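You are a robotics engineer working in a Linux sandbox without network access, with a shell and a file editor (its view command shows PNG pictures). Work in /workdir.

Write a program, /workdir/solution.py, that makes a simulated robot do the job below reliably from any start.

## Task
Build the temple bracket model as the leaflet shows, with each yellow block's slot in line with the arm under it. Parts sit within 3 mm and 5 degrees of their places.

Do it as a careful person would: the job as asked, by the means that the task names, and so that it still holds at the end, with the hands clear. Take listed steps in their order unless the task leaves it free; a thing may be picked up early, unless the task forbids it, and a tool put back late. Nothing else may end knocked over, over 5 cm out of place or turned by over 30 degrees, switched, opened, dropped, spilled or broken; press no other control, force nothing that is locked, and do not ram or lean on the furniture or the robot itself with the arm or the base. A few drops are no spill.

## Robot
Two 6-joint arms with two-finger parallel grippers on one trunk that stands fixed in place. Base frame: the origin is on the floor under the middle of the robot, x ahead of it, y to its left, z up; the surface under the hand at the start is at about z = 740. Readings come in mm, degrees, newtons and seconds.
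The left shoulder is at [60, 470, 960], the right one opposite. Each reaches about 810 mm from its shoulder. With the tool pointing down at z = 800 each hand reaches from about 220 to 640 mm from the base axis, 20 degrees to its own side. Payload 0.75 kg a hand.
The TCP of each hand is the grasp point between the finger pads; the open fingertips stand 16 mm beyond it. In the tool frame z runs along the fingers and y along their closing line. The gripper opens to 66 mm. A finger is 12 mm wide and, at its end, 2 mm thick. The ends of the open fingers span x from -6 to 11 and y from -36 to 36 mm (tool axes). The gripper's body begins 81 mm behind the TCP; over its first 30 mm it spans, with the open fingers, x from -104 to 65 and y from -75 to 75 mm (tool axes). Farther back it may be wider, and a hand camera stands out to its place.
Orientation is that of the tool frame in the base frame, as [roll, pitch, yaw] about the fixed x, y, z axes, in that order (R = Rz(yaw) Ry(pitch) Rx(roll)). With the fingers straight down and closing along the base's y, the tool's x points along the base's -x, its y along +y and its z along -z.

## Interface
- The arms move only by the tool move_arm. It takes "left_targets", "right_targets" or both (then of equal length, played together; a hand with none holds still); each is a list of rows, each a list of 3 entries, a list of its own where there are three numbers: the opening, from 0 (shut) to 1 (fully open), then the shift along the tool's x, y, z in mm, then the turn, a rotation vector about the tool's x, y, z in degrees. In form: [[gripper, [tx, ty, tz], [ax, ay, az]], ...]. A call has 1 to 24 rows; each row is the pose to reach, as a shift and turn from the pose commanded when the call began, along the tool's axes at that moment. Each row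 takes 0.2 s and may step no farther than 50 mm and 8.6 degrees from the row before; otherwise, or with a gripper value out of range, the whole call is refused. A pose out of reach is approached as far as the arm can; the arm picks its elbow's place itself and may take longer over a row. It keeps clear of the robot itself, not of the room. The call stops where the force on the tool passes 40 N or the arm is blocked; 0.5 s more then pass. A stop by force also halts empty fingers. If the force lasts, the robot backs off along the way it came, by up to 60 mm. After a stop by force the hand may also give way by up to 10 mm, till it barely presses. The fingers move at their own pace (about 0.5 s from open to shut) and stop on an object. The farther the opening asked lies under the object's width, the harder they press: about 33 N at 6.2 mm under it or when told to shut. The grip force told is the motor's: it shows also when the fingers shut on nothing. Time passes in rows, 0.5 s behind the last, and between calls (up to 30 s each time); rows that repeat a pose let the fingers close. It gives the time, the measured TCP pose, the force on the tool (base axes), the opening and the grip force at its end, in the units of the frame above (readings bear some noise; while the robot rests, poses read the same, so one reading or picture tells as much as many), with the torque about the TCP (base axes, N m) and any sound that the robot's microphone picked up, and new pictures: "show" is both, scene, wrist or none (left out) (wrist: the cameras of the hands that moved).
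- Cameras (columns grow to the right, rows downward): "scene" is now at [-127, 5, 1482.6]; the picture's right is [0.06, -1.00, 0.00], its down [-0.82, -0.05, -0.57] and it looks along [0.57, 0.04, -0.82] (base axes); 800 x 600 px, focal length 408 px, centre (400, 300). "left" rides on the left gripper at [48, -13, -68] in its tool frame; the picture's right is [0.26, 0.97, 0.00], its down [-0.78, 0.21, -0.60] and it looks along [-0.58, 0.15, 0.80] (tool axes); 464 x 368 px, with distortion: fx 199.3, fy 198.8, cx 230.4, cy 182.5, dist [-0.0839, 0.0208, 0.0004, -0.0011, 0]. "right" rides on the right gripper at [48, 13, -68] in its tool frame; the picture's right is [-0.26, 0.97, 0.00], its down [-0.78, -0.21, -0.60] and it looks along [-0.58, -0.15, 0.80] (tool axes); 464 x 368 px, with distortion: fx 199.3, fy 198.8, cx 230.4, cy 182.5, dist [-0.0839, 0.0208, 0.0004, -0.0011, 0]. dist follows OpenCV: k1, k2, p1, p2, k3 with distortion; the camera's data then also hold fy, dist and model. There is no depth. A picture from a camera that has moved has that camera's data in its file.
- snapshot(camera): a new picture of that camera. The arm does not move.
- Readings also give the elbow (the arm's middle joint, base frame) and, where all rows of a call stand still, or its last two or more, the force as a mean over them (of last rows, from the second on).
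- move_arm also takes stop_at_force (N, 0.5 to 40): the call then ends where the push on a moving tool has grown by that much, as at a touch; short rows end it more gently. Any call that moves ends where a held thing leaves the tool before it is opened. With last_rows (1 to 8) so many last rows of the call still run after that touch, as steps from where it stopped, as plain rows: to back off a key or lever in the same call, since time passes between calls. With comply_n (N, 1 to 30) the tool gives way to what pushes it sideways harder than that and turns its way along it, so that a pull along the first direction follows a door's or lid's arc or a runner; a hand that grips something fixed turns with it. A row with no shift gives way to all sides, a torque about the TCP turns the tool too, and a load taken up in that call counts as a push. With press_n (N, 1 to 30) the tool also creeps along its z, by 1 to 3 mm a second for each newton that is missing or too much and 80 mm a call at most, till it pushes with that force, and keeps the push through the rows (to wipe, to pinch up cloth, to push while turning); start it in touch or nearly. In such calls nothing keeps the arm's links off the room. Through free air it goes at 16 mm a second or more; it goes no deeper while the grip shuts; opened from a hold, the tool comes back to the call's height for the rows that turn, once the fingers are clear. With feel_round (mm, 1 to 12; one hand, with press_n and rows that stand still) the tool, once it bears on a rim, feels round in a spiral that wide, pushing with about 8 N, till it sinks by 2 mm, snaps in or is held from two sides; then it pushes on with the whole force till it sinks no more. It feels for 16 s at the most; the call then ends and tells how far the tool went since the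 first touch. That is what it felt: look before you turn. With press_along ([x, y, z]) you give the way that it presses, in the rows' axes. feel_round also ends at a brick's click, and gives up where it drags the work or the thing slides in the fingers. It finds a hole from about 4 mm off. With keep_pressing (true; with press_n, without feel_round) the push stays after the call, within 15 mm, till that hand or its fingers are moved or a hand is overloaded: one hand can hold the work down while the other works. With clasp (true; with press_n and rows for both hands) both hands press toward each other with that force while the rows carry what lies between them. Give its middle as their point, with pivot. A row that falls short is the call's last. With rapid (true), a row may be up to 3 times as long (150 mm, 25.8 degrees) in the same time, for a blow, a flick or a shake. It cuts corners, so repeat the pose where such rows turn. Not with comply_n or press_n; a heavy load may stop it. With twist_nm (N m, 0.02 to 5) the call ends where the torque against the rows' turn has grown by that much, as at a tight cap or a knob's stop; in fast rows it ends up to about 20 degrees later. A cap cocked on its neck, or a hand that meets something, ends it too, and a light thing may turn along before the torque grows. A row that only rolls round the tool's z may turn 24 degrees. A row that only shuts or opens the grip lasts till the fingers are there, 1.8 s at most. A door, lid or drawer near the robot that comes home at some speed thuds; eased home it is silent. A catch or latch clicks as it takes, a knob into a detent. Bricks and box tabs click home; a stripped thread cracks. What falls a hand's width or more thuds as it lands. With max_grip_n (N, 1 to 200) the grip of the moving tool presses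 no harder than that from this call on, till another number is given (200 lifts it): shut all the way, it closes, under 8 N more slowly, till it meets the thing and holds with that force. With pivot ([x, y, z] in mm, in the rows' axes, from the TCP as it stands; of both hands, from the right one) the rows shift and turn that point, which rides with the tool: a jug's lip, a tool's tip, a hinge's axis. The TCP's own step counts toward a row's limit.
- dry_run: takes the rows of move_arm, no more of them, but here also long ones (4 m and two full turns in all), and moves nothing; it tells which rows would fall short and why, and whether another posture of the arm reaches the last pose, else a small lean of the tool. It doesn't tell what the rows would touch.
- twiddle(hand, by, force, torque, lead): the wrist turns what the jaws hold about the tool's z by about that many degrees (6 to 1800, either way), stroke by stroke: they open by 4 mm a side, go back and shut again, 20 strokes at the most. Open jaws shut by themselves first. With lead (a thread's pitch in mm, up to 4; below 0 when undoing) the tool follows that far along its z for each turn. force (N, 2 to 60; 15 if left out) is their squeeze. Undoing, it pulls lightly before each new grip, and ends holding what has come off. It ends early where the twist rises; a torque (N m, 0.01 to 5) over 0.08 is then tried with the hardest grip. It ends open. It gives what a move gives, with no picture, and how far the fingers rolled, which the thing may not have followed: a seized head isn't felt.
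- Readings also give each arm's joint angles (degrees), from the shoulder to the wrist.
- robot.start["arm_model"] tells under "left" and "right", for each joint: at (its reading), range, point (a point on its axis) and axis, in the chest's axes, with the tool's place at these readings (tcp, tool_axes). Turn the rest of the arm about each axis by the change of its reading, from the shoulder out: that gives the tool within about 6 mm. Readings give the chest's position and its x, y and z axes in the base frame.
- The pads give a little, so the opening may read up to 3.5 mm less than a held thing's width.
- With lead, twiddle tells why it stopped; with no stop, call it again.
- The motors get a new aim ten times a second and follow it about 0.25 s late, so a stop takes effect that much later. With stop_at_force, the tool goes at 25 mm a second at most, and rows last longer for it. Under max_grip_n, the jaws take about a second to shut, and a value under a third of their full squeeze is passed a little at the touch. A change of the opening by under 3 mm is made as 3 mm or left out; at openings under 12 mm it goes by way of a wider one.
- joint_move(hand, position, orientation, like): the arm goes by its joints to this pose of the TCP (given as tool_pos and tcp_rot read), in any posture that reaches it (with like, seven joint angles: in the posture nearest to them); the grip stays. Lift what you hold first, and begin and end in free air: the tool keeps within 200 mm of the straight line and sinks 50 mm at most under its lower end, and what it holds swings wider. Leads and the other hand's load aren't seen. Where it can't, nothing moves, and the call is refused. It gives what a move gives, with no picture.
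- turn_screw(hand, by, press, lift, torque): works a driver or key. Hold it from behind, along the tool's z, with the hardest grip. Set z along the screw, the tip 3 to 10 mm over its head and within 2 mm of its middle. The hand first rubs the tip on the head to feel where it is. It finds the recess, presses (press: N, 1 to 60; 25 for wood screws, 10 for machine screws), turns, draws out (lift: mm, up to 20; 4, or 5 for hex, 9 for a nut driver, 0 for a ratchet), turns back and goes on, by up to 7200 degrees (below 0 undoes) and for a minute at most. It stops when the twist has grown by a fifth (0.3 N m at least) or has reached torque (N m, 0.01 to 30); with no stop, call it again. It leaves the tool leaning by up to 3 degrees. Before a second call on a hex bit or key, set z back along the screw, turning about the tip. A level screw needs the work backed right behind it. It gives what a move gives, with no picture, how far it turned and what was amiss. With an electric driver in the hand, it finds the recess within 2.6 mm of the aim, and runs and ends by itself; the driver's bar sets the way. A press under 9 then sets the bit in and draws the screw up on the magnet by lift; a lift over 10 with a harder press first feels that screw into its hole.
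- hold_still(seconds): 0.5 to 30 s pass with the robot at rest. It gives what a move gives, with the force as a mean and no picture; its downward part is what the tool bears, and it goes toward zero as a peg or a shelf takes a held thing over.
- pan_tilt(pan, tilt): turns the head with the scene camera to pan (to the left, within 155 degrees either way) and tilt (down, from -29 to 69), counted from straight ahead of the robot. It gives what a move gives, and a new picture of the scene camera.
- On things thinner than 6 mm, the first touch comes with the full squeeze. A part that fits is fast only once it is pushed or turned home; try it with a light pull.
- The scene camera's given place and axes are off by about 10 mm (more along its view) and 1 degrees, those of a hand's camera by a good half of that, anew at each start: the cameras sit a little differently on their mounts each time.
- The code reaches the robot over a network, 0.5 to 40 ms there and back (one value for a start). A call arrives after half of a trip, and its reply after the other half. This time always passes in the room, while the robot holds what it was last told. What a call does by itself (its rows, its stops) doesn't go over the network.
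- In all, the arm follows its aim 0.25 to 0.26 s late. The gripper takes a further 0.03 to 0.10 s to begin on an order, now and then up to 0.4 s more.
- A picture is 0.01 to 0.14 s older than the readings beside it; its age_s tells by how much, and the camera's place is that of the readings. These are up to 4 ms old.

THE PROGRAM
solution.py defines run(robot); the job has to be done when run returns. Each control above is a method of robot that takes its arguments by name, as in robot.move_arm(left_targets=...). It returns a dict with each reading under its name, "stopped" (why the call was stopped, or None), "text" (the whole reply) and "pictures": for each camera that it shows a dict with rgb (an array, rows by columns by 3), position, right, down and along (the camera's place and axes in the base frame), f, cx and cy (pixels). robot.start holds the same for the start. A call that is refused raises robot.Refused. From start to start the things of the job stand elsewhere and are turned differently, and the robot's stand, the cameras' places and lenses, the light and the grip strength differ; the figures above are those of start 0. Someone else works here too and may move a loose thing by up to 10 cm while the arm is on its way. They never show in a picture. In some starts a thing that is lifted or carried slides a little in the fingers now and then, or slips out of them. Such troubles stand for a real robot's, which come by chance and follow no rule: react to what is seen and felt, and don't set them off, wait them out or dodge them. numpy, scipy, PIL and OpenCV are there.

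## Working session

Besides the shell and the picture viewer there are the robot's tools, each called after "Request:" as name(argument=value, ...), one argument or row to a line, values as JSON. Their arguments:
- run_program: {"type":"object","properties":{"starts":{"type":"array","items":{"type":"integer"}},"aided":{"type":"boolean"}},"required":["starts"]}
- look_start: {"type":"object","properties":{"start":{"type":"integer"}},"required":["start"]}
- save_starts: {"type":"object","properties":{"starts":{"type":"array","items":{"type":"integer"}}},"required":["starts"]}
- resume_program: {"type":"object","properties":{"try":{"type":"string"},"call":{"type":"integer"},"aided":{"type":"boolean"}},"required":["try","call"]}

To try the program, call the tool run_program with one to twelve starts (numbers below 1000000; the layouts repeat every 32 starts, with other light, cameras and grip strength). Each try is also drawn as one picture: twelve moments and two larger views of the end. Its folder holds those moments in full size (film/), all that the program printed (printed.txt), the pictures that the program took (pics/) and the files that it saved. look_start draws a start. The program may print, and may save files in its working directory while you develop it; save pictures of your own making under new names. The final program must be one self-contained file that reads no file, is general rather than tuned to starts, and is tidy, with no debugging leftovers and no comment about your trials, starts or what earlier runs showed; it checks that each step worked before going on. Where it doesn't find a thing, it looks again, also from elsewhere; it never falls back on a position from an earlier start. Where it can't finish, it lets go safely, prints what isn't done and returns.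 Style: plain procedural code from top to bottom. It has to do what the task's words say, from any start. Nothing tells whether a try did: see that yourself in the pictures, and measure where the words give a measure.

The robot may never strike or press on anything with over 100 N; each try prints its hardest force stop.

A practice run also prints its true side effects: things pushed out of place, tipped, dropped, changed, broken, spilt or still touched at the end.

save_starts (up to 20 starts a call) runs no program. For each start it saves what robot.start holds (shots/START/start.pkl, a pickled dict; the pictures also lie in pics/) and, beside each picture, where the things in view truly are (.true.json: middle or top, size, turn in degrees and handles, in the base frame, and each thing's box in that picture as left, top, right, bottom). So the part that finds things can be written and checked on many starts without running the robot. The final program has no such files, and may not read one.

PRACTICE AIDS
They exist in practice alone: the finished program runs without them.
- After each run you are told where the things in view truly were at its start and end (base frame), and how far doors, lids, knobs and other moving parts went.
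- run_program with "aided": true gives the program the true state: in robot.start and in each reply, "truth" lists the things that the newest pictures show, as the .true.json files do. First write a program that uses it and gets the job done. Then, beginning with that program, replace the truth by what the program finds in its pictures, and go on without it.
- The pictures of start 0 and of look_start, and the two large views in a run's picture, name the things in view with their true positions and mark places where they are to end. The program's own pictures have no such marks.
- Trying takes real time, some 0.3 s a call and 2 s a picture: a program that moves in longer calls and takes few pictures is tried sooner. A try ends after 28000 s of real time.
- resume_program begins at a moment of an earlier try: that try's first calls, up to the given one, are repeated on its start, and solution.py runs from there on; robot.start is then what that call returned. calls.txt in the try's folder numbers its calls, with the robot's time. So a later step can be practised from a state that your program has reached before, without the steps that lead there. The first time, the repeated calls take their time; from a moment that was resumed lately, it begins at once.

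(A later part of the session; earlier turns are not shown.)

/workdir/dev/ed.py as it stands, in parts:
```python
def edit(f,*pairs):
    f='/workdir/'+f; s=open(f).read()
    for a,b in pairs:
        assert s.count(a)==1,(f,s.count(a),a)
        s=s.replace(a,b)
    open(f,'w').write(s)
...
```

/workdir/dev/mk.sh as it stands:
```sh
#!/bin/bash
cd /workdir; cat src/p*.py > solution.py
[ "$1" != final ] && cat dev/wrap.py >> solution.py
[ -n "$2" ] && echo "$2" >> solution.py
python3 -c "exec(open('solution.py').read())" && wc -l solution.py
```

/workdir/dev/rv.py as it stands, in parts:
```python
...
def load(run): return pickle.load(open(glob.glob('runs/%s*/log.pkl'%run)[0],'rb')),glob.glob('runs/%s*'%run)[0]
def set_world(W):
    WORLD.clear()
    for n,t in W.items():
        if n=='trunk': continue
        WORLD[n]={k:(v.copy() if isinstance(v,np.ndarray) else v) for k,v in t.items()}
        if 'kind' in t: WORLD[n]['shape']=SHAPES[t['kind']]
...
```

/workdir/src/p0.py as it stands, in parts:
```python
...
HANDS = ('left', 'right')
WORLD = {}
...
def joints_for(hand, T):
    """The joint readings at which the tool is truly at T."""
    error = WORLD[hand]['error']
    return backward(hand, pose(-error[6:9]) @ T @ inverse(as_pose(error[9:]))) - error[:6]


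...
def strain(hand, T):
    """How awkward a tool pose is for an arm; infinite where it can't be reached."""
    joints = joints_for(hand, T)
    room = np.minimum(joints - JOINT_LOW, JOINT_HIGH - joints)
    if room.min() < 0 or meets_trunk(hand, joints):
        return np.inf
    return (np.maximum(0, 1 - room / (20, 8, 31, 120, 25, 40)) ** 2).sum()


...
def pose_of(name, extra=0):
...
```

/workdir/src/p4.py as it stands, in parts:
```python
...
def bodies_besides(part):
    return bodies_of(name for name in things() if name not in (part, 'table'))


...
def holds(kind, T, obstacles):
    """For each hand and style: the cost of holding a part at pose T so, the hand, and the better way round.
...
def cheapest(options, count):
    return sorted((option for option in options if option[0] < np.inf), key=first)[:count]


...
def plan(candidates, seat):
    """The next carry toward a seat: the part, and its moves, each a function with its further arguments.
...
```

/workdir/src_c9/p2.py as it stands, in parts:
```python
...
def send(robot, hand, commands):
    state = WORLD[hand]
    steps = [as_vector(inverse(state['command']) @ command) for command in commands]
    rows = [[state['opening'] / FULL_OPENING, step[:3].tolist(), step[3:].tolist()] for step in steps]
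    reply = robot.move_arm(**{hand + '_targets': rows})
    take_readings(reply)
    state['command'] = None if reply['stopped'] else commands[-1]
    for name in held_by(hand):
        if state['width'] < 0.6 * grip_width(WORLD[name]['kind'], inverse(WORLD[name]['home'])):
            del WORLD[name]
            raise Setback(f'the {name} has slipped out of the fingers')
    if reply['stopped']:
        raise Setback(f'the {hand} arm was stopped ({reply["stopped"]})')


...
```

```bash
cd /workdir && cat src/p6.py
```

```text
# ---------------------------------------------------------------- building

SEAT_PLAY = {kind: {'column': (0.3, 0.3, 0.7, 0.4, 0.4, 1.2), 'capital': (0.3, 0.3, 0.7, 0.5, 0.5, 1.5),
                    'block': (0.3, 0.3, 0.3, 0.7, 0.7, 3)}.get(kind, (1.2, 0.4, 0.4, 0.5, 0.6, 0.7)) for kind in PARTS}
LEVEL = np.array([1, 1, 0, 0, 0, 1])


def leaflet_steps():
    """Name, kind, carrier, pose on the carrier, and the depth by which the part sinks into its joint."""
    steps = [('the column', 'column', 'base', pose((0, 0, BASE_TOP - COLUMN_FOOT)), COLUMN_FOOT),
             ('the capital', 'capital', 'the column', pose((0, 0, COLUMN_TOP)), 11)]
    below = None
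    for size, half in ARM_HALVES.items():
        for colour, heading in (('blue', 90), ('green', 0)):
            joint = (f'the {below} {colour}', pose((0, 0, 30))) if below else ('the capital', pose((0, 0, 17), (0, 0, heading)))
            steps.append((f'the {size} {colour}', f'{size} {colour}', *joint, 10 if colour == 'green' else 8 if below else 12))
        for end, colour, side in (('far', 'green', 1), ('right', 'blue', -1), ('left', 'blue', 1), ('near', 'green', -1)):
            steps.append((f'the {end} block on the {size} {colour}', 'block', f'the {size} {colour}',
                          pose((side * (half - 12), 0, 20)), 6))
        below = size
    return steps


def steps_left():
    return [step for step in leaflet_steps() if not WORLD.get(step[0], {}).get('seated')]


def misfit(part, seat):
    """How far a part is off its seat: sideways at its joints, in height, and in angle."""
    span = max(0, WORLD[part]['shape']['high'][0] - 30)
    off = inverse(seat) @ pose_of(part)
    shifts = apply(off, [(span, 0, 0), (-span, 0, 0)]) - [(span, 0, 0), (-span, 0, 0)]
    return abs(shifts[:, :2]).max(), off[2, 3], length(as_vector(off)[3:])


def trued(part, seat, home):
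    """Where a seat has to be moved for the model to stand square and plumb. A blue arm slides along its joints,
    and across its arm a block can only turn the model, so neither shifts it that way."""
    on_base, colour = inverse(pose_of('base')) @ seat, WORLD[part]['shape']['colour']
    heading = np.degrees(np.arctan2(on_base[1, 0], on_base[0, 0]))
    shift = np.where([colour == 'blue', colour == 'yellow', True], (yawed(-heading) @ on_base)[:3, 3], home[:3, 3])
    return pose_of('base') @ yawed(90 * round(heading / 90)) @ pose(shift)


def watch(robot, part, seat, hand, grasp):
    """Brings the other hand to where its camera shows a seat from the side. Gives the hands to look with."""
    busy = [body for height in (0, 45, 80) for body in hand_bodies(hand, raised(seat @ grasp, height), 30)]
    for helper, T in viewpoints([other_hand(hand)], apply(seat, (0, 0, 18)), 120, (55, 45, 65), busy):
        if abs(T[:3, 1] @ seat[:3, 0]) > 0.7:
            WORLD[helper]['opening'] = FULL_OPENING
            travel(robot, helper, T)
            return [hand, helper] if agrees(look(robot, [helper]), part, 0.5) else [hand]
    return [hand]


def insert(robot, part, carrier, home, depth):
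    """Lines a held part up over its joint and lowers it in, looking after each move. Gives the hands that looked.

    The model gives way to a push of a newton, so the hand goes only a little beyond where the part stops. A part
    that stops on the chamfers of its joint slides home when it is let go; only a green arm would tip off them.
    A green arm aims between its slots and the notch of the blue one, which is set again if it has slid too far.
    The joints have play, so a part that has entered is used to bring the model square and plumb.
    """
    green, blue = WORLD[part]['shape']['colour'] == 'green', 'the ' + WORLD[part]['kind'].replace('green', 'blue')
    hover = 24 if green else depth + 4
    tilt = 0.45 + 40 / WORLD[part]['shape']['radius']
    hand = WORLD[part]['on']
    travel(robot, hand, pulled_in(hand, raised(tool_for(part, pose_of(carrier) @ home), hover + 18)))
    see_held(robot, [hand], part)
    hands = [hand]
    if WORLD[part]['shape']['colour'] in ('blue', 'green') or len(steps_left()) == 1:
        hands = watch(robot, part, pose_of(carrier) @ home, hand, inverse(WORLD[part]['home']))
    rest, before, stalls, corrections = None, np.inf, 0, 0
    for _ in range(36):
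        slid = (inverse(pose_of(carrier) @ home) @ pose_of(blue))[1, 3] if green else 0
        seat = pose_of(carrier) @ home @ pose((0, slid / 2, 0))
        side, height, angle = misfit(part, seat)
        rest = seat if rest is None or height > depth + 1.5 else rest
        level = pose_of(part)[2, 3] - rest[2, 3]
        stalls = stalls + 1 if height > before - 1 else 0
        blocked = stalls >= 2 or height - level > 2.5
        entered = height < depth - 2.5
        if height < 2.5 or blocked and entered:
            if corrections == 6 or misfit(part, trued(part, rest, home))[0] < 0.9:
                return hands
            corrections += 1
            nudge(robot, part, raised(trued(part, rest, home), max(level, 1)), (0.5, 2, tilt / 2), free=False)
        elif blocked and not green and side < 1.4 and height < depth - 0.3:
            return hands
        elif blocked and abs(slid) > 2.2:
            WORLD[blue]['seated'] = False
            raise Setback(f'{blue} has slid out of its place')
        elif not blocked and entered:
            nudge(robot, part, raised(trued(part, rest, home), max(0.5, level - 7)), (0.7, 1.5, tilt), free=False)
            before = height
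        elif not blocked and side < (1.5 if height < depth + 1 else 1) and angle < 1.5 * tilt and height < hover + 4:
            nudge(robot, part, raised(rest, max(depth - 4, level - 9)), (0.7, 1.5, tilt), free=False)
            before = height
        else:
            settle(robot, part, raised(rest, hover if height > hover - 6 else depth + 4), (0.7, 2.5, tilt))
            before = np.inf
        see_held(robot, hands, part)
    raise Setback(f'the {part} does not go into its joint')


def seated(robot, hands, name):
    """Whether a part that was just let go sits in its place. If not, the map shows it as it lies."""
    thing = WORLD[name]
    play, thing['doubt'] = thing['doubt'], np.diag(np.square([3, 3, 4, 8, 8, 8.0]))
    found = agrees(look(robot, hands, name), name)
    for attempt in range(3):
        side, height, angle = misfit(name, pose_of(thing['on']) @ thing['home'])
        if found and side < 1.8 and abs(height) < 2.5 and angle < 4:
            thing.update(doubt=play, seated=True)
            return True
        if attempt == 2 or found and (attempt or len(hands) == 2):
            break
        if not found:
            thing.update(offset=np.zeros(6), doubt=np.diag(np.square([12, 5, 4, 8, 8, 8.0])))
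        picture = view(robot, HANDS, apply(pose_of(name), thing['shape']['middle']), attempt)
        found = picture and agrees(explain([picture], name), name)
    if not found:
        forget(name)
        raise Setback(f'{name} is not seen in its place')
    return False


def make_room(robot):
    """Moves the parts that the growing model would hem in to open spots, as soon as there are any."""
    for part in loose_parts():
        kind = WORLD[part]['kind']
        due = [step for step in steps_left() if step[1] == kind]
        if due and kind != steps_left()[0][1] and is_upright(pose_of(part)) and hemmed_in(part, due[0]):
            picks = cheapest(holds(kind, pose_of(part), bodies_besides(part)), 3)
            later = [(0, hand, cheapest(upright_styles(kind), 1)[0][1]) for hand in HANDS]
            for cost, moves in plan_relay(part, picks, later, 22, model_before(due[-1])):
                if cost < picks[0][0] + 1.5:
                    carry(robot, part, moves)


def build_step(robot, name, kind, carrier, home, depth):
    candidates = [name] if name in WORLD else sorted(
        (n for n in things() if WORLD[n]['kind'] == kind and 'base' not in lineage(n)),
        key=lambda n: (not hemmed_in(n, leaflet_steps()[-1]), length(pose_of(n)[:2, 3] - pose_of('base')[:2, 3])))
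    if not candidates:
        raise Setback(f'no {kind} was found')
    for _ in range(6):
        part = carry(robot, *plan(candidates, pose_of(carrier) @ home))
        if WORLD[part]['on'] in HANDS:
            hands = insert(robot, part, carrier, home, depth)
            part = release(robot, part, carrier, pose_of(carrier) @ home, SEAT_PLAY[kind], name)
            if seated(robot, hands, name):
                TRIED.clear()
                return
        candidates = [part]
    raise Setback(f'{name} does not stay in its place')


def straighten(robot):
    """The joints' play adds up toward the top. While that is out of true, a hand moves it back by the top arm,
    farther each time, since the model first only rocks."""
    top, pegs = 'the long green', np.array(around((ARM_HALVES['long'] - 12, 0, 0), 4))
    for overshoot in (0.2, 0.6, 1, 1, 1):
        off = as_vector(inverse(pose_of('base')) @ pose_of(top)) * LEVEL
        if length(apply(as_pose(off), pegs) - pegs).max() < 1.5:
            return
        hold = cheapest(holds('long green', pose_of(top), bodies_besides(top)), 1)
        if not hold:
            raise Setback('no grasp on the top arm is free')
        _, hand, grasp = hold[0]
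        park(robot, other_hand(hand))
        approach(robot, top, hand, grasp, 16 + 2 * FINGER_ROOM)
        hands = watch(robot, top, pose_of(top), hand, grasp)
        set_fingers(robot, hand, 0)
        for _ in range(6):
            look(robot, hands)
            move = as_pose(-overshoot * off - as_vector(inverse(pose_of('base')) @ pose_of(top)) * LEVEL)
            if length(apply(move, pegs) - pegs).max() < 0.8:
                break
            nudge(robot, hand, pose_of('base') @ move @ inverse(pose_of('base')) @ pose_of(hand), (0.5, 1, 0.3), free=False)
        open_fingers(robot, hand, 16)
        glide(robot, hand, pulled_in(hand, raised(pose_of(hand), 38)))
        look(robot, hands)


def work(robot):
    """Takes stock and makes the steps that are left. Tells whether none was left."""
    free_hands(robot)
    if 'base' not in WORLD:
        find_fixtures(robot)
    for hand in HANDS:
        if not WORLD[hand]['known']:
            find_bearings(robot, hand)
    find_parts(robot)
    steps = steps_left()
    for step in steps:
        make_room(robot)
        build_step(robot, *step)
    if steps:
        straighten(robot)
    return not steps


def let_go(robot):
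    """Ends with the hands empty and, if they can get there, at the sides."""
    for _ in range(3):
        try:
            return free_hands(robot)
        except (Setback, robot.Refused) as setback:
            print(setback)
    for hand in HANDS:
        robot.move_arm(**{hand + '_targets': [[0.9, [0, 0, 0], [0, 0, 0]]] * 3})


def run(robot):
    for record in (WORLD, GAINS, TRIED, SHUNNED):
        record.clear()
    for hand in HANDS:
        enter_hand(hand, robot.start)
    add_thing('table', None, pose((0, 0, TABLE)), np.zeros(6), 'table')
    rounds = []
    while rounds.count(len(steps_left())) < 8:
        rounds.append(len(steps_left()))
        try:
            if work(robot):
                break
        except (Setback, robot.Refused) as setback:
            print(f'{setback}; looking again')
    let_go(robot)
    print('not done: ' + ', '.join(step[0] for step in steps_left()) if steps_left() else 'the model is built')
```

```bash
cd /workdir && cat dev/n1.py; ls runs | tail -15; grep -h -m3 -i "measured one" -r runs/030_start13[0-7]/calls.txt runs/030_start13[0-7]/printed.txt | cut -c1-400 | head -5; cat dev/wrap.py
```

```text
from rv import *
R=[]
for run in sorted(glob.glob('runs/%s*'%sys.argv[1])):
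    L,d=load(run[5:]); set_world(L[-1][2]); call=0
    stops=[(int(x[1:].split()[0]),'left' if 'left hand' in x else 'right') for x in open(d+'/trace.txt') if 'STOPPED' in x]
    print(run[5:],stops,*[WORLD[h]['lag'][:,[1,2,4]].round(1).ravel() for h in HANDS])
    for l in L:
        if l[0] in('truth','call'): call=l[1]
        if l[0]=='move' and l[6]==1 and l[7]:
            e=offset_from(forward(l[1],l[3]),forward(l[1],l[4])); R.append((l[2][2],length(e[:2]),abs(e[2]),any(c<call for c,h in stops)))
R=np.array(R)
for s in (0,1):
  for a,b in((0,18),(18,23),(23,28),(28,34),(34,42),(42,55),(55,75),(75,150)):
    k=(R[:,0]>=a)&(R[:,0]<b)&(R[:,3]==s)
    if k.any(): print(s,a,b,k.sum(),np.sqrt((R[k,1:3]**2).mean(0)))
029_start66
029_start73
029_start77
029_start79
030_start128
030_start129
030_start130
030_start131
030_start132
030_start133
030_start134
030_start135
030_start136
030_start137
031_start137


# ======== dev wrapper
import pickle as _pk, time as _tm, traceback as _tb
np.set_printoptions(precision=1, suppress=True, linewidth=220)
_LOG = []; _OUT = []; _S = dict(call=0, depth=0, clock=0)
def _p(*a): _OUT.append('[%d %.0f] ' % (_S['call'], _S['clock']) + ' '.join(str(x) for x in a))
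def _state():
    return {n: {k: (v.copy() if isinstance(v, np.ndarray) else v) for k, v in t.items() if k != 'shape'} for n, t in WORLD.items()}
def _short(n): return n.replace('the ', '').replace(' block on ', '/').replace('short ', 's').replace('middle ', 'm').replace('long ', 'l').replace('block ', 'k').replace('blue', 'B').replace('green', 'G').replace(' ', '')
class _Robot:
    def __init__(s, r): s.r = r; s.start = r.start; s.Refused = r.Refused
    def __getattr__(s, name):
        def f(**k):
            rep = getattr(s.r, name)(**k); _S['call'] += 1; _S['clock'] = rep.get('clock', _S['clock'])
            for p in rep.get('pictures', {}).values(): p['call'] = _S['call']
            if rep.get('truth'): _LOG.append(('truth', _S['call'], rep['truth']))
            if rep.get('stopped'): _p('STOPPED', rep['stopped'], rep['left_ft_force'], rep['right_ft_force'])
            if 'sound' in rep.get('text', '').lower() or 'heard' in rep.get('text', '').lower(): _p('SOUND', [l for l in rep['text'].split('\n') if 'sound' in l.lower() or 'heard' in l.lower()])
            if 'short' in rep.get('text', '').replace('short blue', '').replace('short green', ''): _p('SHORT', [l[:200] for l in rep['text'].split('\n') if 'short' in l])
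            return rep
        return f
def _slim(p): return {k: v for k, v in p.items() if k not in ('image', 'matches', 'rgb')}
_explain = explain
def explain(pictures, suspect=None):
    before = _state(); T0 = {p['camera']: pose_of(p['camera']) for p in pictures}; t = _tm.process_time()
    rep = _explain(pictures, suspect)
    _LOG.append(('look', [_slim(p) for p in pictures], before, _state(), suspect, rep))
    _p('  look', *[(h[0], str(as_vector(inverse(T) @ pose_of(h)))) for h, T in T0.items()], '%.1fs' % (_tm.process_time() - t),
       ' '.join('%s:%d/%.2f' % (_short(n), r['expected'], r['share']) for n, r in rep.items() if r['expected'] > 8 and (r['share'] < .75 or n == suspect or WORLD[n]['on'] in HANDS)))
    return rep
def _finder(f):
    def g(picture, *a, **k):
        before = _state(); f(picture, *a, **k)
        _LOG.append(('discover', [_slim(picture)], before, _state(), a, None))
        _p('  discover', picture['camera'], [(_short(n), str(as_vector(pose_of(n))[[0, 1, 5]])) for n in WORLD if n not in before])
    return g
discover, survey = _finder(discover), _finder(survey)
_glide = glide
def glide(robot, hand, T):
    d = T[:3, 3] - pose_of(hand)[:3, 3]; _glide(robot, hand, T)
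    _p('    glide', d, 'err', offset_from(T, pose_of(hand)))
_nudge = nudge
def nudge(robot, name, T, slack, free=True):
    d = T[:3, 3] - pose_of(name)[:3, 3]; _nudge(robot, name, T, slack, free)
    _p('    nudge', d, 'err', offset_from(T, pose_of(name)), '' if free else 'contact')
_follow = follow
def follow(robot, hand, route, free=True):
    q0 = WORLD[hand]['joints']; _follow(robot, hand, route, free)
    if WORLD[hand]['command'] is None: _p('DESYNC', WORLD[hand]['joints'] - route[-1])
    _LOG.append(('move', hand, q0, route[-1], WORLD[hand]['joints'], None if WORLD[hand]['command'] is None else backward(hand, WORLD[hand]['command']), len(route), free))
_misfit = misfit
def misfit(part, seat):
    m = _misfit(part, seat); _p('   misfit', as_vector(inverse(seat) @ pose_of(part)), 'side %.1f' % m[0]); return m
_plan = plan
def plan(c, seat):
    t = _tm.process_time(); _LOG.append(('plan', _S['call'], _state(), list(c), seat)); r = _plan(c, seat); G = r[1][0][2]
    _p(' plan', r[0], as_vector(pose_of(r[0]))[[0, 1, 5]], 'up', pose_of(r[0])[2, :3], r[1][0][1], 'tcp', G[:3, 3], 'z', G[:3, 2], [(m[0].__name__, str(m[1][:3, 3]) if len(m) > 1 and not isinstance(m[1], str) else '') for m in r[1][1:]], '%.1fs' % (_tm.process_time() - t))
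    return r
def _traced(name, show=lambda *a: ''):
    f = globals()[name]
    def g(robot, *a, **k):
        _p(name, show(*a)); _LOG.append(('call', _S['call'], name, _state(), a))
        try: return f(robot, *a, **k)
        except Setback as e:
            _p('SETBACK in', name, e); raise
    g.__name__ = name; globals()[name] = g
for _n in ('straighten', 'drag', 'make_room', 'hand_over', 'put_away', 'watch', 'pick', 'set_down', 'insert', 'release', 'seated', 'free_hands', 'check_model', 'find_parts', 'find_bearings'): _traced(_n)
_traced('build_step', lambda *a: '=========== ' + a[0])
_traced('travel', lambda h, T: (h, str(T[:3, 3]), str(joints_for(h, T))))
_run = run
def run(robot):
    try: _run(_Robot(robot))
    except Exception:
        _p(_tb.format_exc()); print(_tb.format_exc()[-600:])
    finally:
        _LOG.append(('end', _S['call'], _state()))
        open('trace.txt', 'w').write('\n'.join(_OUT) + '\n'); _pk.dump(_LOG, open('log.pkl', 'wb'))
        print('placed', 20 - len(steps_left()), 'calls', _S['call'], 'cpu %.0f' % _tm.process_time())
```

```bash
cd /workdir && python3 dev/n1.py 030 2>&1 | tail -30; grep -h STOPPED runs/030_*/trace.txt | cut -c1-300
```

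```text
030_start128 [] [ 0.2 -0.4  0.  -0.1  0.2  0.3] [ 0.  -0.1  0.1 -0.1 -0.2  0.1]
030_start129 [] [ 0.3 -0.2  0.   0.1 -0.2  0.1] [-0.1 -0.3  0.1 -0.1 -0.1  0.2]
030_start130 [(216, 'right')] [-0.  -0.   0.  -0.1 -0.1 -0.1] [ 0.  -0.1 -0.1 -0.2  0.2  0.2]
030_start131 [] [-0.  -0.2  0.3 -0.1 -0.2  0.3] [ 0.1 -0.  -0.  -0.3 -0.1  0.3]
030_start132 [] [ 0.1 -0.3 -0.   0.2 -0.1 -0.2] [ 0.   0.1 -0.1 -0.1  0.  -0.1]
030_start133 [] [ 0.1 -0.1 -0.   0.   0.1  0. ] [-0.3  0.1 -0.3 -0.2  0.4 -0.1]
030_start134 [] [ 0.1 -0.1 -0.1 -0.  -0.1 -0. ] [-0.2 -0.1  0.  -0.1  0.2  0. ]
030_start135 [(136, 'left')] [ 0.  -0.1  0.1 -0.2  0.1  0.1] [ 0.1 -0.3  0.2  0.1  0.   0. ]
030_start136 [] [-0.1  0.  -0.  -0.1  0.2 -0. ] [ 0.1 -0.1  0.   0.  -0.4  0.2]
030_start137 [(737, 'left')] [-0.2 -0.2  0.2  0.  -0.  -0. ] [ 0.  -0.  -0.2 -0.1  0.1  0.1]
0 0 18 19 [1.27 3.45]
0 18 23 13 [1.04 1.55]
0 23 28 28 [0.96 2.41]
0 28 34 60 [1.19 1.73]
0 34 42 144 [0.92 1.17]
0 42 55 376 [0.96 0.85]
0 55 75 193 [1.01 0.96]
0 75 150 118 [1.29 1.87]
1 0 18 6 [1.33 4.81]
1 18 23 37 [1.28 3.39]
1 23 28 5 [1.69 3.56]
1 28 34 20 [1.6  2.14]
1 34 42 117 [1.27 1.79]
1 42 55 135 [1.59 2.81]
1 55 75 42 [0.96 0.59]
1 75 150 38 [1.15 0.62]
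[216 280] STOPPED stopped in row 4 (right hand): the held thing left the tool; the commanded pose is now the measured one [-1.0, 0.1, -0.3] [0.3, -0.5, -0.8]
[136 229] STOPPED stopped in row 4 (left hand): the held thing left the tool; the commanded pose is now the measured one [-1.5, 1.3, -0.2] [-0.7, -0.5, -0.4]
[737 1090] STOPPED stopped in row 5 (left hand): the held thing left the tool; the commanded pose is now the measured one [2.3, -1.2, 0.2] [-1.3, 0.9, -0.5]
```

```bash
cd /workdir && cat > dev/n2.py <<'E'
from rv import *
for run in sys.argv[1:]:
    L,d=load(run); set_world(L[-1][2]); call=0
    stops=[(int(x[1:].split()[0]),'left' if 'left hand' in x else 'right') for x in open(d+'/trace.txt') if 'STOPPED' in x]
    print(run,stops,[x.split(']')[0] for x in open(d+'/trace.txt') if 'DESYNC' in x])
    M=[]
    for l in L:
        if l[0] in('truth','call'): call=l[1]
        if l[0]=='move' and l[7] and l[5] is not None: M.append((call,l[1],l[4]-l[5],l[4]-l[3],l[6]))
    for h in HANDS:
        c=stops[0][0]
        for lab,sel in(('before',[m for m in M if m[1]==h and m[0]<c][-30:]),('after',[m for m in M if m[1]==h and m[0]>=c][:30])):
            if sel: print(h,lab,len(sel),sel[0][0],sel[-1][0],'read-cmd',np.mean([m[2] for m in sel],0).round(2),'miss rms',np.sqrt(np.mean([m[3]**2 for m in sel],0)).round(2))
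E
python3 dev/n2.py 030_start130 030_start135 030_start137
```

```text
030_start130 [(216, 'right')] ['[561 737']
left before 4 3 13 read-cmd [ 0.05  0.76  0.54 -0.02  0.05 -0.03] miss rms [0.19 0.45 0.52 0.25 0.12 0.29]
left after 30 299 578 read-cmd [-0.09  1.31  0.07 -0.1   0.23  0.02] miss rms [0.12 0.33 0.56 0.51 0.38 0.49]
right before 30 161 214 read-cmd [0.05 1.44 0.46 0.13 0.02 0.04] miss rms [0.23 0.13 0.18 0.17 0.28 0.27]
right after 30 219 301 read-cmd [-0.01  1.    0.4   0.02  0.03 -0.05] miss rms [0.11 0.21 0.33 0.25 0.27 0.26]
030_start135 [(136, 'left')] ['[332 461']
left before 13 3 134 read-cmd [-0.02  0.78  0.46  0.14  0.11 -0.13] miss rms [0.15 0.26 0.35 0.49 0.38 0.35]
left after 30 140 474 read-cmd [-0.06  1.02  0.52  0.03  0.02  0.01] miss rms [0.12 0.17 0.3  0.23 0.27 0.24]
right before 30 67 126 read-cmd [ 0.06  1.41  0.56 -0.26  0.1   0.06] miss rms [0.1  0.17 0.27 0.23 0.34 0.23]
right after 30 159 233 read-cmd [ 0.47  1.48 -1.15 -0.52  1.08  0.46] miss rms [0.25 0.23 0.93 0.24 0.51 0.3 ]
030_start137 [(737, 'left')] []
left before 30 609 735 read-cmd [-0.07  1.16  0.26  0.08  0.3  -0.04] miss rms [0.15 0.26 0.46 0.22 0.41 0.23]
left after 3 741 747 read-cmd [-0.05  0.55  0.32  0.    0.08  0.12] miss rms [0.17 0.07 0.33 0.05 0.15 0.28]
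right before 30 407 695 read-cmd [ 0.    0.83  0.56 -0.03  0.04  0.06] miss rms [0.14 0.16 0.21 0.31 0.27 0.29]
```

```bash
cd /workdir && cat > dev/n3.py <<'E'
from rv import *
for run in sorted(glob.glob('runs/%s*'%sys.argv[1])):
    L,d=load(run[5:]); out=[]
    for l in L:
        if l[0]=='call' and l[2]=='release':
            st=l[3]; a=l[4]; h=st[a[0]]['on']; e=st[h]['joints'][2]
            if e<36: out.append('%d %s %s %.0f'%(l[1],(a[4] if len(a)>4 else 'table').replace('the ','').replace(' block on ','/'),h[0],e))
    set_world(L[-1][2]); print(run[5:],pose_of('base')[:2,3].round(),out)
E
python3 dev/n3.py 030; cat dev/x1.py; cat dev/x12.py
```

```text
030_start128 [516.  80.] ['293 right/short blue l 35', '549 far/middle green l 35', '581 right/middle blue r 27', '825 far/long green l 28', '852 right/long blue r 34']
030_start129 [472.  26.] ['97 capital r 36', '713 far/long green l 29']
030_start130 [483. -82.] ['599 middle green l 23', '869 far/long green r 35', '950 left/long blue r 34']
030_start131 [517.  53.] ['535 far/middle green l 35', '569 right/middle blue r 31', '733 long blue l 36', '832 far/long green l 29']
030_start132 [531.  98.] ['349 right/short blue l 35', '670 right/middle blue r 25', '947 far/long green l 28', '980 right/long blue r 14']
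030_start133 [481.  44.] ['91 capital r 33', '335 near/short green r 33', '482 far/middle green l 31', '598 near/middle green r 27', '720 far/long green l 29']
030_start134 [495.  89.] ['664 right/middle blue l 34', '988 far/long green l 18', '1018 right/long blue r 32']
030_start135 [492.  11.] ['82 column r 30', '120 capital r 30', '458 short blue r 36', '678 near/short green r 32', '815 far/middle green l 34', '1105 far/long green l 28', '1240 near/long green r 36']
030_start136 [468. -85.] ['204 far/short green r 35', '390 middle green l 26', '548 long blue l 35', '662 far/long green r 34', '723 left/long blue r 33']
030_start137 [510.  77.] ['214 short green l 34', '584 far/middle green l 23', '614 right/middle blue l 22']
from rv import *
L,d=load(sys.argv[1])
l=[l for l in L if l[0]=='plan' and l[1]>=int(sys.argv[2])][0]
set_world(l[2]); c,seat=l[3],l[4]; kind=WORLD[c[0]]['kind']
print('seat',as_vector(seat), 'leaflet',as_vector(pose_of('leaflet')),'errors',WORLD['left']['error'][6:9],WORLD['right']['error'][6:9])
for lab,T in [('seat',seat)]+[(n,pose_of(n)) for n in c]:
    r=list(holds(kind,T,bodies_besides(lab))); print(lab,as_vector(T)[[0,1,5]],' '.join('%s%d:%.1f'%(x[1][0],i%(len(r)//2),x[0]) for i,x in enumerate(r) if x[0]<np.inf)[:400])
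    r=list(holds(kind,T,bodies_of(['base']))); print('    free',' '.join('%s%d:%.1f'%(x[1][0],i%(len(r)//2),x[0]) for i,x in enumerate(r) if x[0]<np.inf)[:400])
from rv import *
L,d=load(sys.argv[1]); l=[l for l in L if l[0]=='plan' and l[1]>=int(sys.argv[2])][0]
set_world(l[2]); t=time.time(); part,moves=plan(l[3],l[4])
for m in moves: print(m[0].__name__,m[1],as_vector(pose_of(part))[:3],(pose_of(part)@m[2])[:3,2:].T,joints_for(m[1],pose_of(part)@m[2]),m[3][:3,3],time.time()-t)
```

```bash
cd /workdir && cat src/p3.py
```

```text
# ---------------------------------------------------------------- finding things

def find_patch(picture, depth, width, yaws, rim_behind):
    """The front edge's middle of the grey rectangle on the table that stands out best, and how well it does."""
    step, rim = 3, 9
    kernel = np.pad(np.ones((depth // step, width // step), 'f4'), ((rim, rim * rim_behind), (rim, rim)))
    kernel = kernel / kernel.sum() - (1 - kernel) / (1 - kernel).sum()
    grid = np.stack(np.meshgrid(np.arange(-360, 360, step), np.arange(-700, 700, step), 0, indexing='ij'), -1)[:, :, 0]
    found = []
    for yaw in yaws:
        frame = pose((540, 0, TABLE + 3), (0, 0, yaw))
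        pixels = project(picture, apply(inverse(camera_of(picture)) @ frame, grid))
        fit = cv2.matchTemplate(sample(picture['matches'][COLOURS.index('grey')], pixels), kernel, cv2.TM_CCORR)
        row, column = np.unravel_index(fit.argmax(), fit.shape)
        found.append((fit.max(), frame @ pose(grid[row + rim, column + rim] + (-1.5, width / 2 - 1.5, -3))))
    return max(found, key=first)


def unexplained(picture, colour):
    """For each pixel: 1 where it has the colour and no known thing accounts for it, -1 where it speaks against one."""
    match = picture['matches'][COLOURS.index(colour)]
    bodies = [body for body in seen_bodies(picture) if body[0] is not SHAPES['table']]
    who = cv2.resize(render(picture, bodies, 2), match.shape[::-1], interpolation=cv2.INTER_NEAREST)
    same, others = (np.array([shape['colour'] == c for shape, _ in bodies] + [False], 'u1')[who] for c in (colour, None))
    claimed = cv2.dilate(same, np.ones((7, 7))) | cv2.erode(others, np.ones((9, 9)))
    return np.where(match > 0.5, 1.0 - claimed, (who >= 0) - 1.0).astype('f4')


def blobs(picture, evidence, farthest=1500):
    """The places on the table where unexplained colour is seen, the largest patch first."""
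    count, labels, stats, _ = cv2.connectedComponentsWithStats((evidence > 0).astype('u1'))
    found = []
    for label in np.nonzero(stats[1:, cv2.CC_STAT_AREA] >= 12)[0] + 1:
        points = on_level(picture, np.argwhere(labels == label)[:, ::-1], TABLE + 12)
        distances = apply(inverse(camera_of(picture)), points)[:, 2]
        spot, area = np.average(points, 0, distances ** 3), ((distances / picture['f']) ** 2).sum()
        if 190 < spot[0] < 830 and abs(spot[1]) < 620 and 0 < distances.mean() < farthest and area > 120:
            found.append((-area, spot))
    return [spot for _, spot in sorted(found, key=first)]


def cover(picture, evidence, shape, T):
    """Slides a shape over the table to where it covers most of the evidence. Gives the share covered, too."""
    to_camera = inverse(camera_of(picture))
    for reach in (22, 14, 6):
        middle = apply(to_camera @ T, shape['middle'])
        margin = int(np.clip(reach * picture['f'] / max(middle[2], 1), 2, 50))
        mask = silhouette(picture, shape, to_camera @ T)
        x, y, w, h = cv2.boundingRect(mask)
        if not w:
            return 0, 0, T
        window = np.pad(evidence, margin)[y:y + h + 2 * margin, x:x + w + 2 * margin]
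        fit = cv2.matchTemplate(window, mask[y:y + h, x:x + w].astype('f4'), cv2.TM_CCORR)
        shift = np.array(np.unravel_index(fit.argmax(), fit.shape))[::-1] - margin
        before = apply(T, shape['middle'])
        T = pose(on_level(picture, project(picture, middle) + shift, before[2])[0] - before) @ T
    return fit.max(), fit.max() / mask.sum(), T


def likely_poses(picture, evidence, kind, spot, tipped):
    """Poses of a part near a spot, each with the area and the share of it that the evidence covers."""
    shape, poses = SHAPES[kind], []
    pixel = project(picture, apply(inverse(camera_of(picture)), spot))
    for rest in rests(kind)[:None if tipped else 1]:
        for yaw in range(0, 180 if abs(rest[2, 2]) > 0.9 else 360, 15 if shape['radius'] < 52 else 6):
            T = levelled(kind, yawed(yaw) @ rest)
            middle = apply(T, shape['middle'])
            poses.append(cover(picture, evidence, shape, pose(on_level(picture, pixel, middle[2])[0] - middle) @ T) + (kind,))
    return poses


def missing_kinds(colour):
    known = [WORLD[name]['kind'] for name in things()]
    return [kind for kind, count in PARTS.items() if SHAPES[kind]['colour'] == colour and known.count(kind) < count]


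def trial_fit(picture, evidence, kind, T, play):
    """Fits a new part's edges, starting from pose T. Gives the fit's merit, the share of edges found and the pose."""
    name = add_thing(kind, None, T, play)
    report, T = adjust([picture], [name], (5, 3, 3, 2), still=True)[0], pose_of(name)
    del WORLD[name]
    share = report[name]['share'] * agrees(report, name, 0)
    covered = evidence[silhouette(picture, SHAPES[kind], inverse(camera_of(picture)) @ T) > 0].sum()
    return share * covered * (report[name]['support'] + 1) ** 0.1 * (1 + 0.02 * is_upright(T)), share, kind, T


def recognise(picture, evidence, poses, tipped):
    """Tries the likeliest poses of each way to lie, and enters the best one if it fits well and is in full view.
    A fallen part that doesn't fit flat on the table may lean on something."""
    tried = []
    for _, covered, T, kind in sorted(poses, key=first, reverse=True):
        alike = [U for other, U in tried if other == kind and length(U[2, :3] - T[2, :3]) < 0.1]
        if covered > 0.3 and len(alike) < 6 and all(length(as_vector(inverse(T) @ U)[3:]) > 20 for U in alike):
            tried.append((kind, T))
    rounds = [(table_play(8, 15), table_play(3, 5), 0.85 if tipped else 0.72)] + [(LEANING_PLAY, LEANING_PLAY, 0.78)] * tipped
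    for loose, kept, least in rounds if tried else ():
        fits = [trial_fit(picture, evidence, kind, T, loose) for kind, T in tried]
        merit, share, kind, T = max(fits, key=first)
        tried = [fit[2:] for fit in fits if fit[0] >= merit - 0.15 * abs(merit)]
        pixels = project(picture, apply(inverse(camera_of(picture)) @ T, SHAPES[kind]['skin']))
        if share > least and in_frame(picture, pixels).mean() > (0.95 if kind == 'block' else 0.7):
            return accept_offset(add_thing(kind, None, T, kept))


def discover(picture, colour, tipped):
    """Enters the missing parts that a hand's picture shows into the map."""
    passed = []
    while missing_kinds(colour):
        evidence = unexplained(picture, colour)
        spots = [spot for spot in blobs(picture, evidence, 300) if all(length(spot - other) > 3 for other in passed)]
        if not spots:
            break
        passed.append(spots[0])
        poses = [entry for kind in missing_kinds(colour) for entry in likely_poses(picture, evidence, kind, spots[0], tipped)]
        recognise(picture, evidence, poses, tipped)


def survey(scene, colours):
    """Enters the large parts that the head's picture shows upright; the longest first, which fits in fewest places."""
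    for colour in colours:
        for kind in reversed(missing_kinds(colour)):
            evidence = unexplained(scene, colour)
            poses = [entry for spot in blobs(scene, evidence) for entry in likely_poses(scene, evidence, kind, spot, False)]
            if poses and max(poses, key=first)[1] > 0.32:
                add_thing(kind, None, max(poses, key=first)[2], table_play(3, 5))


def mount_fits(picture):
    """How a hand's camera may truly sit, judged by where it shows the open fingertips, and how well each way fits."""
    mount, fits = WORLD[picture['camera']]['mount'], []
    name = add_thing('fingertips', picture['camera'], np.eye(4), (5, 5, 5, 0.6, 0.6, 0.6), 'fingertips')
    for distance in range(-15, 16, 5):
        WORLD[name]['offset'] = np.r_[distance * mount[:3, 2], 0, 0, 0]
        report = adjust([picture], [name], (6, 12, 8, 5, 3, 2), [name], still=True)[0]
        fits.append((report[name]['share'] * agrees(report, name), inverse(as_pose(WORLD[name]['offset'])) @ mount))
    del WORLD[name]
    return fits


def viewpoints(hands, spot, distance, tilts=(0, 15, 30, 45, 60), more=()):
    """Poses from which a hand's camera shows the spot, the easiest first. They keep clear of the map's things
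    and of `more` bodies."""
    obstacles = bodies_of(things()) + list(more)
    views = []
    for hand, heading, tilt, farther in itertools.product(hands, range(-120, 121, 20), tilts, (0, 50)):
        T = pose(spot, (0, 0, heading)) @ pitched(-tilt) @ DOWN @ pose((0, 0, -distance - farther))
        views.append((strain(hand, T) + ((tilt - tilts[0]) / 50) ** 2 + farther / 50, hand, T))
    for cost, hand, T in sorted(views, key=first):
        if cost < np.inf and gap(hand_bodies(hand, T, FULL_OPENING), obstacles, 35) >= 35:
            to_camera = inverse(T @ WORLD[hand]['mount'])
            seen = apply(to_camera, spot)
            depth = cast([(shape, to_camera @ U) for shape, U in obstacles], seen[None] / seen[2])[0][0]
            if depth > seen[2] - 40:
                yield hand, T


def view(robot, hands, spot, attempt=0, distance=130):
    """Looks at a spot with a hand camera, if one gets there; each further attempt comes from another side."""
    chosen = []
    for hand, T in viewpoints(hands, spot, distance):
        if all(hand != other or length(as_vector(inverse(T) @ U)[3:]) > 35 for other, U in chosen):
            chosen.append((hand, T))
        if len(chosen) > attempt:
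            break
    if chosen:
        hand, T = chosen[attempt % len(chosen)]
        park(robot, other_hand(hand))
        WORLD[hand]['opening'] = FULL_OPENING
        travel(robot, hand, T)
        return snapshot(robot, hand)


def overview(robot, attempt=0):
    """A picture from the head, its centre shifted so that the map lies on it."""
    for hand in HANDS:
        park(robot, hand)
    reply = robot.pan_tilt(pan=(0, 12, -12)[attempt % 3], tilt=(50, 46, 54)[attempt % 3])
    take_readings(reply)
    picture = balanced(prepared(reply['pictures']['scene'], 'scene'))
    total = -1e-3 * (np.mgrid[-15:16, -15:16] ** 2).sum(0)
    for shape, T in seen_bodies(picture):
        if shape['colour']:
            match = np.pad(picture['matches'][COLOURS.index(shape['colour'])], 15)
            total += cv2.matchTemplate(match, silhouette(picture, shape, T).astype('f4'), cv2.TM_CCORR)
    down, right = np.array(np.unravel_index(total.argmax(), total.shape)) - 15
    return {**picture, 'cx': picture['cx'] + right, 'cy': picture['cy'] + down}


def find_fixtures(robot):
    """Finds the leaflet, the base, and the column in its holder."""
    for attempt in range(3):
        picture = overview(robot, attempt)
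        leaflet_fit, leaflet = find_patch(picture, 81, 426, range(-44, 45, 2), False)
        base_fit, base = find_patch(picture, 114, 111, [0], True)
        survey(picture, ['red'])
        if leaflet_fit > 0.4 and base_fit > 0.5 and not missing_kinds('red'):
            add_thing('leaflet', None, leaflet, np.zeros(6), 'leaflet')
            add_thing('base', None, base @ pose((53, 0, 0)), np.zeros(6), 'base')
            x, y = WORLD.pop('column 1')['home'][:2, 3]
            add_thing('holder', None, pose((x - 5, y, TABLE)), (6, 6, 0.1, 0.1, 0.1, 8), 'holder')
            add_thing('column', 'holder', pose((0, 0, HOLDER_TOP - COLUMN_FOOT)), SEAT_PLAY['column'])
            survey(picture, ['blue', 'green', 'orange'])
            return
    raise Setback('the leaflet, the base or the column is not to be seen')


def find_bearings(robot, hand):
    """Learns how the hand's camera sits, and the arm's errors from looks at the base."""
    fits, good = mount_fits(prepared(robot.start['pictures'][hand], hand)), 0
    for attempt in range(8):
        picture = view(robot, [hand], pose_of('base')[:3, 3], attempt, 150)
        if picture is None:
            break
        if not good:
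            picture = balanced(picture)
            fits += mount_fits(picture)
            share, WORLD[hand]['mount'] = max(fits, key=first)
            if share < 0.93 - 0.05 * attempt:
                continue
        if agrees(explain([picture]), 'base'):
            WORLD[hand]['known'] = True
            good += 1
            if good == 2:
                return
    raise Setback(f'the {hand} camera does not recognise the base')


def is_gone(picture, name):
    """Whether a thing's colour is missing at a place that the picture shows well."""
    bodies = seen_bodies(picture, [name])
    pixels = np.argwhere(silhouette(picture, *bodies[0]))[:, ::-1]
    if not len(pixels):
        return False
    seen = pixels[cast(bodies, rays(picture, pixels))[1] == 0]
    match = cv2.dilate(picture['matches'][COLOURS.index(bodies[0][0]['colour'])], np.ones((5, 5)))
    return len(seen) > 0.4 * len(pixels) and match[seen[:, 1], seen[:, 0]].mean() < 0.55


def check_model(robot, scene):
    """Takes out of the map what has left the model. The head's picture raises the doubt, and a close look decides."""
    for name in reversed([name for name in things() if 'base' in lineage(name)[1:]]):
        if name in WORLD and is_gone(scene, name):
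            picture = view(robot, HANDS, apply(pose_of(name), WORLD[name]['shape']['middle']))
            if picture and not agrees(explain([picture], name), name, 0.5) and is_gone(picture, name):
                forget(name)


def find_parts(robot):
    """Brings the map of the loose parts up to date. All stand upright at first; later one may have fallen."""
    later, base = 'sides' in WORLD['table'], pose_of('base')[:3, 3]
    for attempt in range(4):
        scene = overview(robot, attempt)
        for name in loose_parts():
            if is_gone(scene, name):
                del WORLD[name]
        check_model(robot, scene)
        survey(scene, [] if later else ['blue', 'green', 'orange'])
        hidden = [base + (x, y, 10) for x, y in ((110, 0), (60, 130), (60, -130), (-100, 0))] if attempt else []
        for colour in COLOURS[:5]:
            visited = []
            while missing_kinds(colour):
                seen = sorted(blobs(scene, unexplained(scene, colour)), key=lambda spot: length(spot - base))
                spots = [spot for spot in seen + hidden if all(length(spot - other) > 30 for other in visited)]
                if not spots:
                    break
                visited.append(spots[0])
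                picture = view(robot, HANDS, spots[0], attempt)
                if picture:
                    explain([picture])
                    discover(picture, colour, later)
        if not any(missing_kinds(colour) for colour in COLOURS[:5]):
            break
    footprints = [apply(T, shape['skin'])[:, :2] for shape, T in bodies_of(things()) if shape['colour']]
    WORLD['table'].setdefault('sides', ConvexHull(np.vstack(footprints)).equations)
```

```bash
cd /workdir && cp -r src src_c10 && cat > e_tmp.py <<'E'
from dev.ed import *
edit('src/p0.py',("""    return (np.maximum(0, 1 - room / (20, 8, 31, 120, 25, 40)) ** 2).sum()""","""    return np.maximum(0, 1 - room / (20, 8, 31, 120, 25, 40)) ** 2 @ (1, 1, 2.5, 1, 1, 1)"""),
('''"""How awkward a tool pose is for an arm; infinite where it can't be reached."""''','''"""How awkward a tool pose is for an arm, a straight elbow most of all; infinite where it can't be reached."""'''))
edit('src/p2.py',("""    state['command'] = None if reply['stopped'] else commands[-1]
""","""    state['command'] = commands[-1]
    for each in HANDS if reply['stopped'] else ():
        WORLD[each]['command'] = None
"""))
E
python3 e_tmp.py; dev/mk.sh; cat dev/rv.py | head -40
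cat > dev/n4.py <<'E'
from rv import *
import rv
for run,call in [a.split(':') for a in sys.argv[1:]]:
    L,d=load('030_start'+run); l=[l for l in L if l[0]=='plan' and l[1]<=int(call)][-1]
    set_world(l[2]); t=time.time(); part,moves=plan(l[3],l[4]); m=moves[0]
    print(run,call,part,[x[0].__name__ for x in moves],m[1],'elbow pick %.0f'%joints_for(m[1],pose_of(part)@m[2])[2],'seat %.0f'%joints_for(m[1],l[4]@m[3])[2], 'best seat',[(x[1],round(x[0],2),round(joints_for(x[1],l[4]@x[2])[2])) for x in cheapest(holds(WORLD[part]['kind'],l[4],bodies_besides(part)),1)])
E
python3 dev/n4.py 132:980 132:670 134:988 137:584 137:614 130:599 136:390 128:581 133:598 135:82
```

```text
2014 solution.py
"""replay viewer: rv.py RUN call [call...]  (suffix r: refit with the present code)"""
from h import *
from PIL import Image
def load(run): return pickle.load(open(glob.glob('runs/%s*/log.pkl'%run)[0],'rb')),glob.glob('runs/%s*'%run)[0]
def set_world(W):
    WORLD.clear()
    for n,t in W.items():
        if n=='trunk': continue
        WORLD[n]={k:(v.copy() if isinstance(v,np.ndarray) else v) for k,v in t.items()}
        if 'kind' in t: WORLD[n]['shape']=SHAPES[t['kind']]
_files={}
def picture_of(d,L,p):
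    if d not in _files:
        _files[d]=[(f,json.load(open(f))) for f in sorted(glob.glob(d+'/pics/*.json')) if 'true' not in f]
    order=list(dict.fromkeys((q['call'],q['camera']) for l in L if l[0] in('look','discover') for q in l[1]))
    if p['camera']=='scene':
        calls=[c for c,cam in order if cam=='scene']; f=[f for f,j in _files[d] if f.endswith('scene.json')][1+calls.index(p['call'])]
        return prepared({**p,'rgb':np.array(Image.open(f[:-5]+'.png').convert('RGB'))},'scene')
    c=[f for f,j in _files[d] if f.endswith(p['camera']+'.json') and length(np.array(j['position'])-p['position'])<.15 and length(np.array(j['along'])-p['along'])<.002]
    same=list(dict.fromkeys(q['call'] for l in L if l[0] in('look','discover') for q in l[1] if q['camera']==p['camera'] and length(np.array(q['position'])-p['position'])<.15 and length(np.array(q['along'])-p['along'])<.002))
    c=c[:max(1,len(c)-(len(same)-1-same.index(p['call'])))]
    return prepared({**p,'rgb':np.array(Image.open(c[-1][:-5]+'.png').convert('RGB'))},p['camera'])
def entry(L,call,kind='look'):
    return [l for l in L if l[0]==kind and l[1][0]['call']>=call][0]
if __name__=='__main__':
    L,d=load(sys.argv[1]); ims=[]
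    for a in sys.argv[2:]:
        l=entry(L,int(a.rstrip('rdbn')),'discover' if 'd' in a else 'look'); P=[picture_of(d,L,p) for p in l[1]]
        if 'r' in a: set_world(l[2]); print(fmt(explain(P,l[4])))
        else: set_world(l[2 if 'b' in a else 3])
        ims+=[overlay(p) if 'n' not in a else cv2.resize(p['rgb'],None,fx=2,fy=2,interpolation=cv2.INTER_CUBIC) for p in P]
    mont(ims,'pics/a.png',2 if len(ims)<5 else 3,1 if len(ims)<3 else .8 if len(ims)<5 else .66)
132 980 block 10 ['pick'] right elbow pick 77 seat 34 best seat [('right', np.float64(0.28), 42)]
132 670 block 1 ['pick'] right elbow pick 85 seat 25 best seat [('right', np.float64(0.36), 43)]
134 988 block 1 ['pick'] left elbow pick 61 seat 32 best seat [('left', np.float64(1.02), 37)]
137 584 block 1 ['pick'] left elbow pick 82 seat 39 best seat [('left', np.float64(0.48), 39)]
137 614 block 6 ['pick'] right elbow pick 67 seat 26 best seat [('right', np.float64(0.35), 40)]
130 599 middle green 1 ['pick', 'set_down'] left elbow pick 79 seat -0 best seat [('right', np.float64(1.64), 67)]
136 390 middle green 1 ['pick', 'set_down'] left elbow pick 89 seat 1 best seat [('right', np.float64(1.64), 65)]
128 581 block 7 ['pick'] right elbow pick 43 seat 25 best seat [('right', np.float64(0.36), 43)]
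133 598 block 10 ['pick'] right elbow pick 30 seat 40 best seat [('left', np.float64(0.0), 45)]
135 82 column 1 ['pick'] right elbow pick 109 seat 44 best seat [('left', np.float64(0.08), 43)]
```

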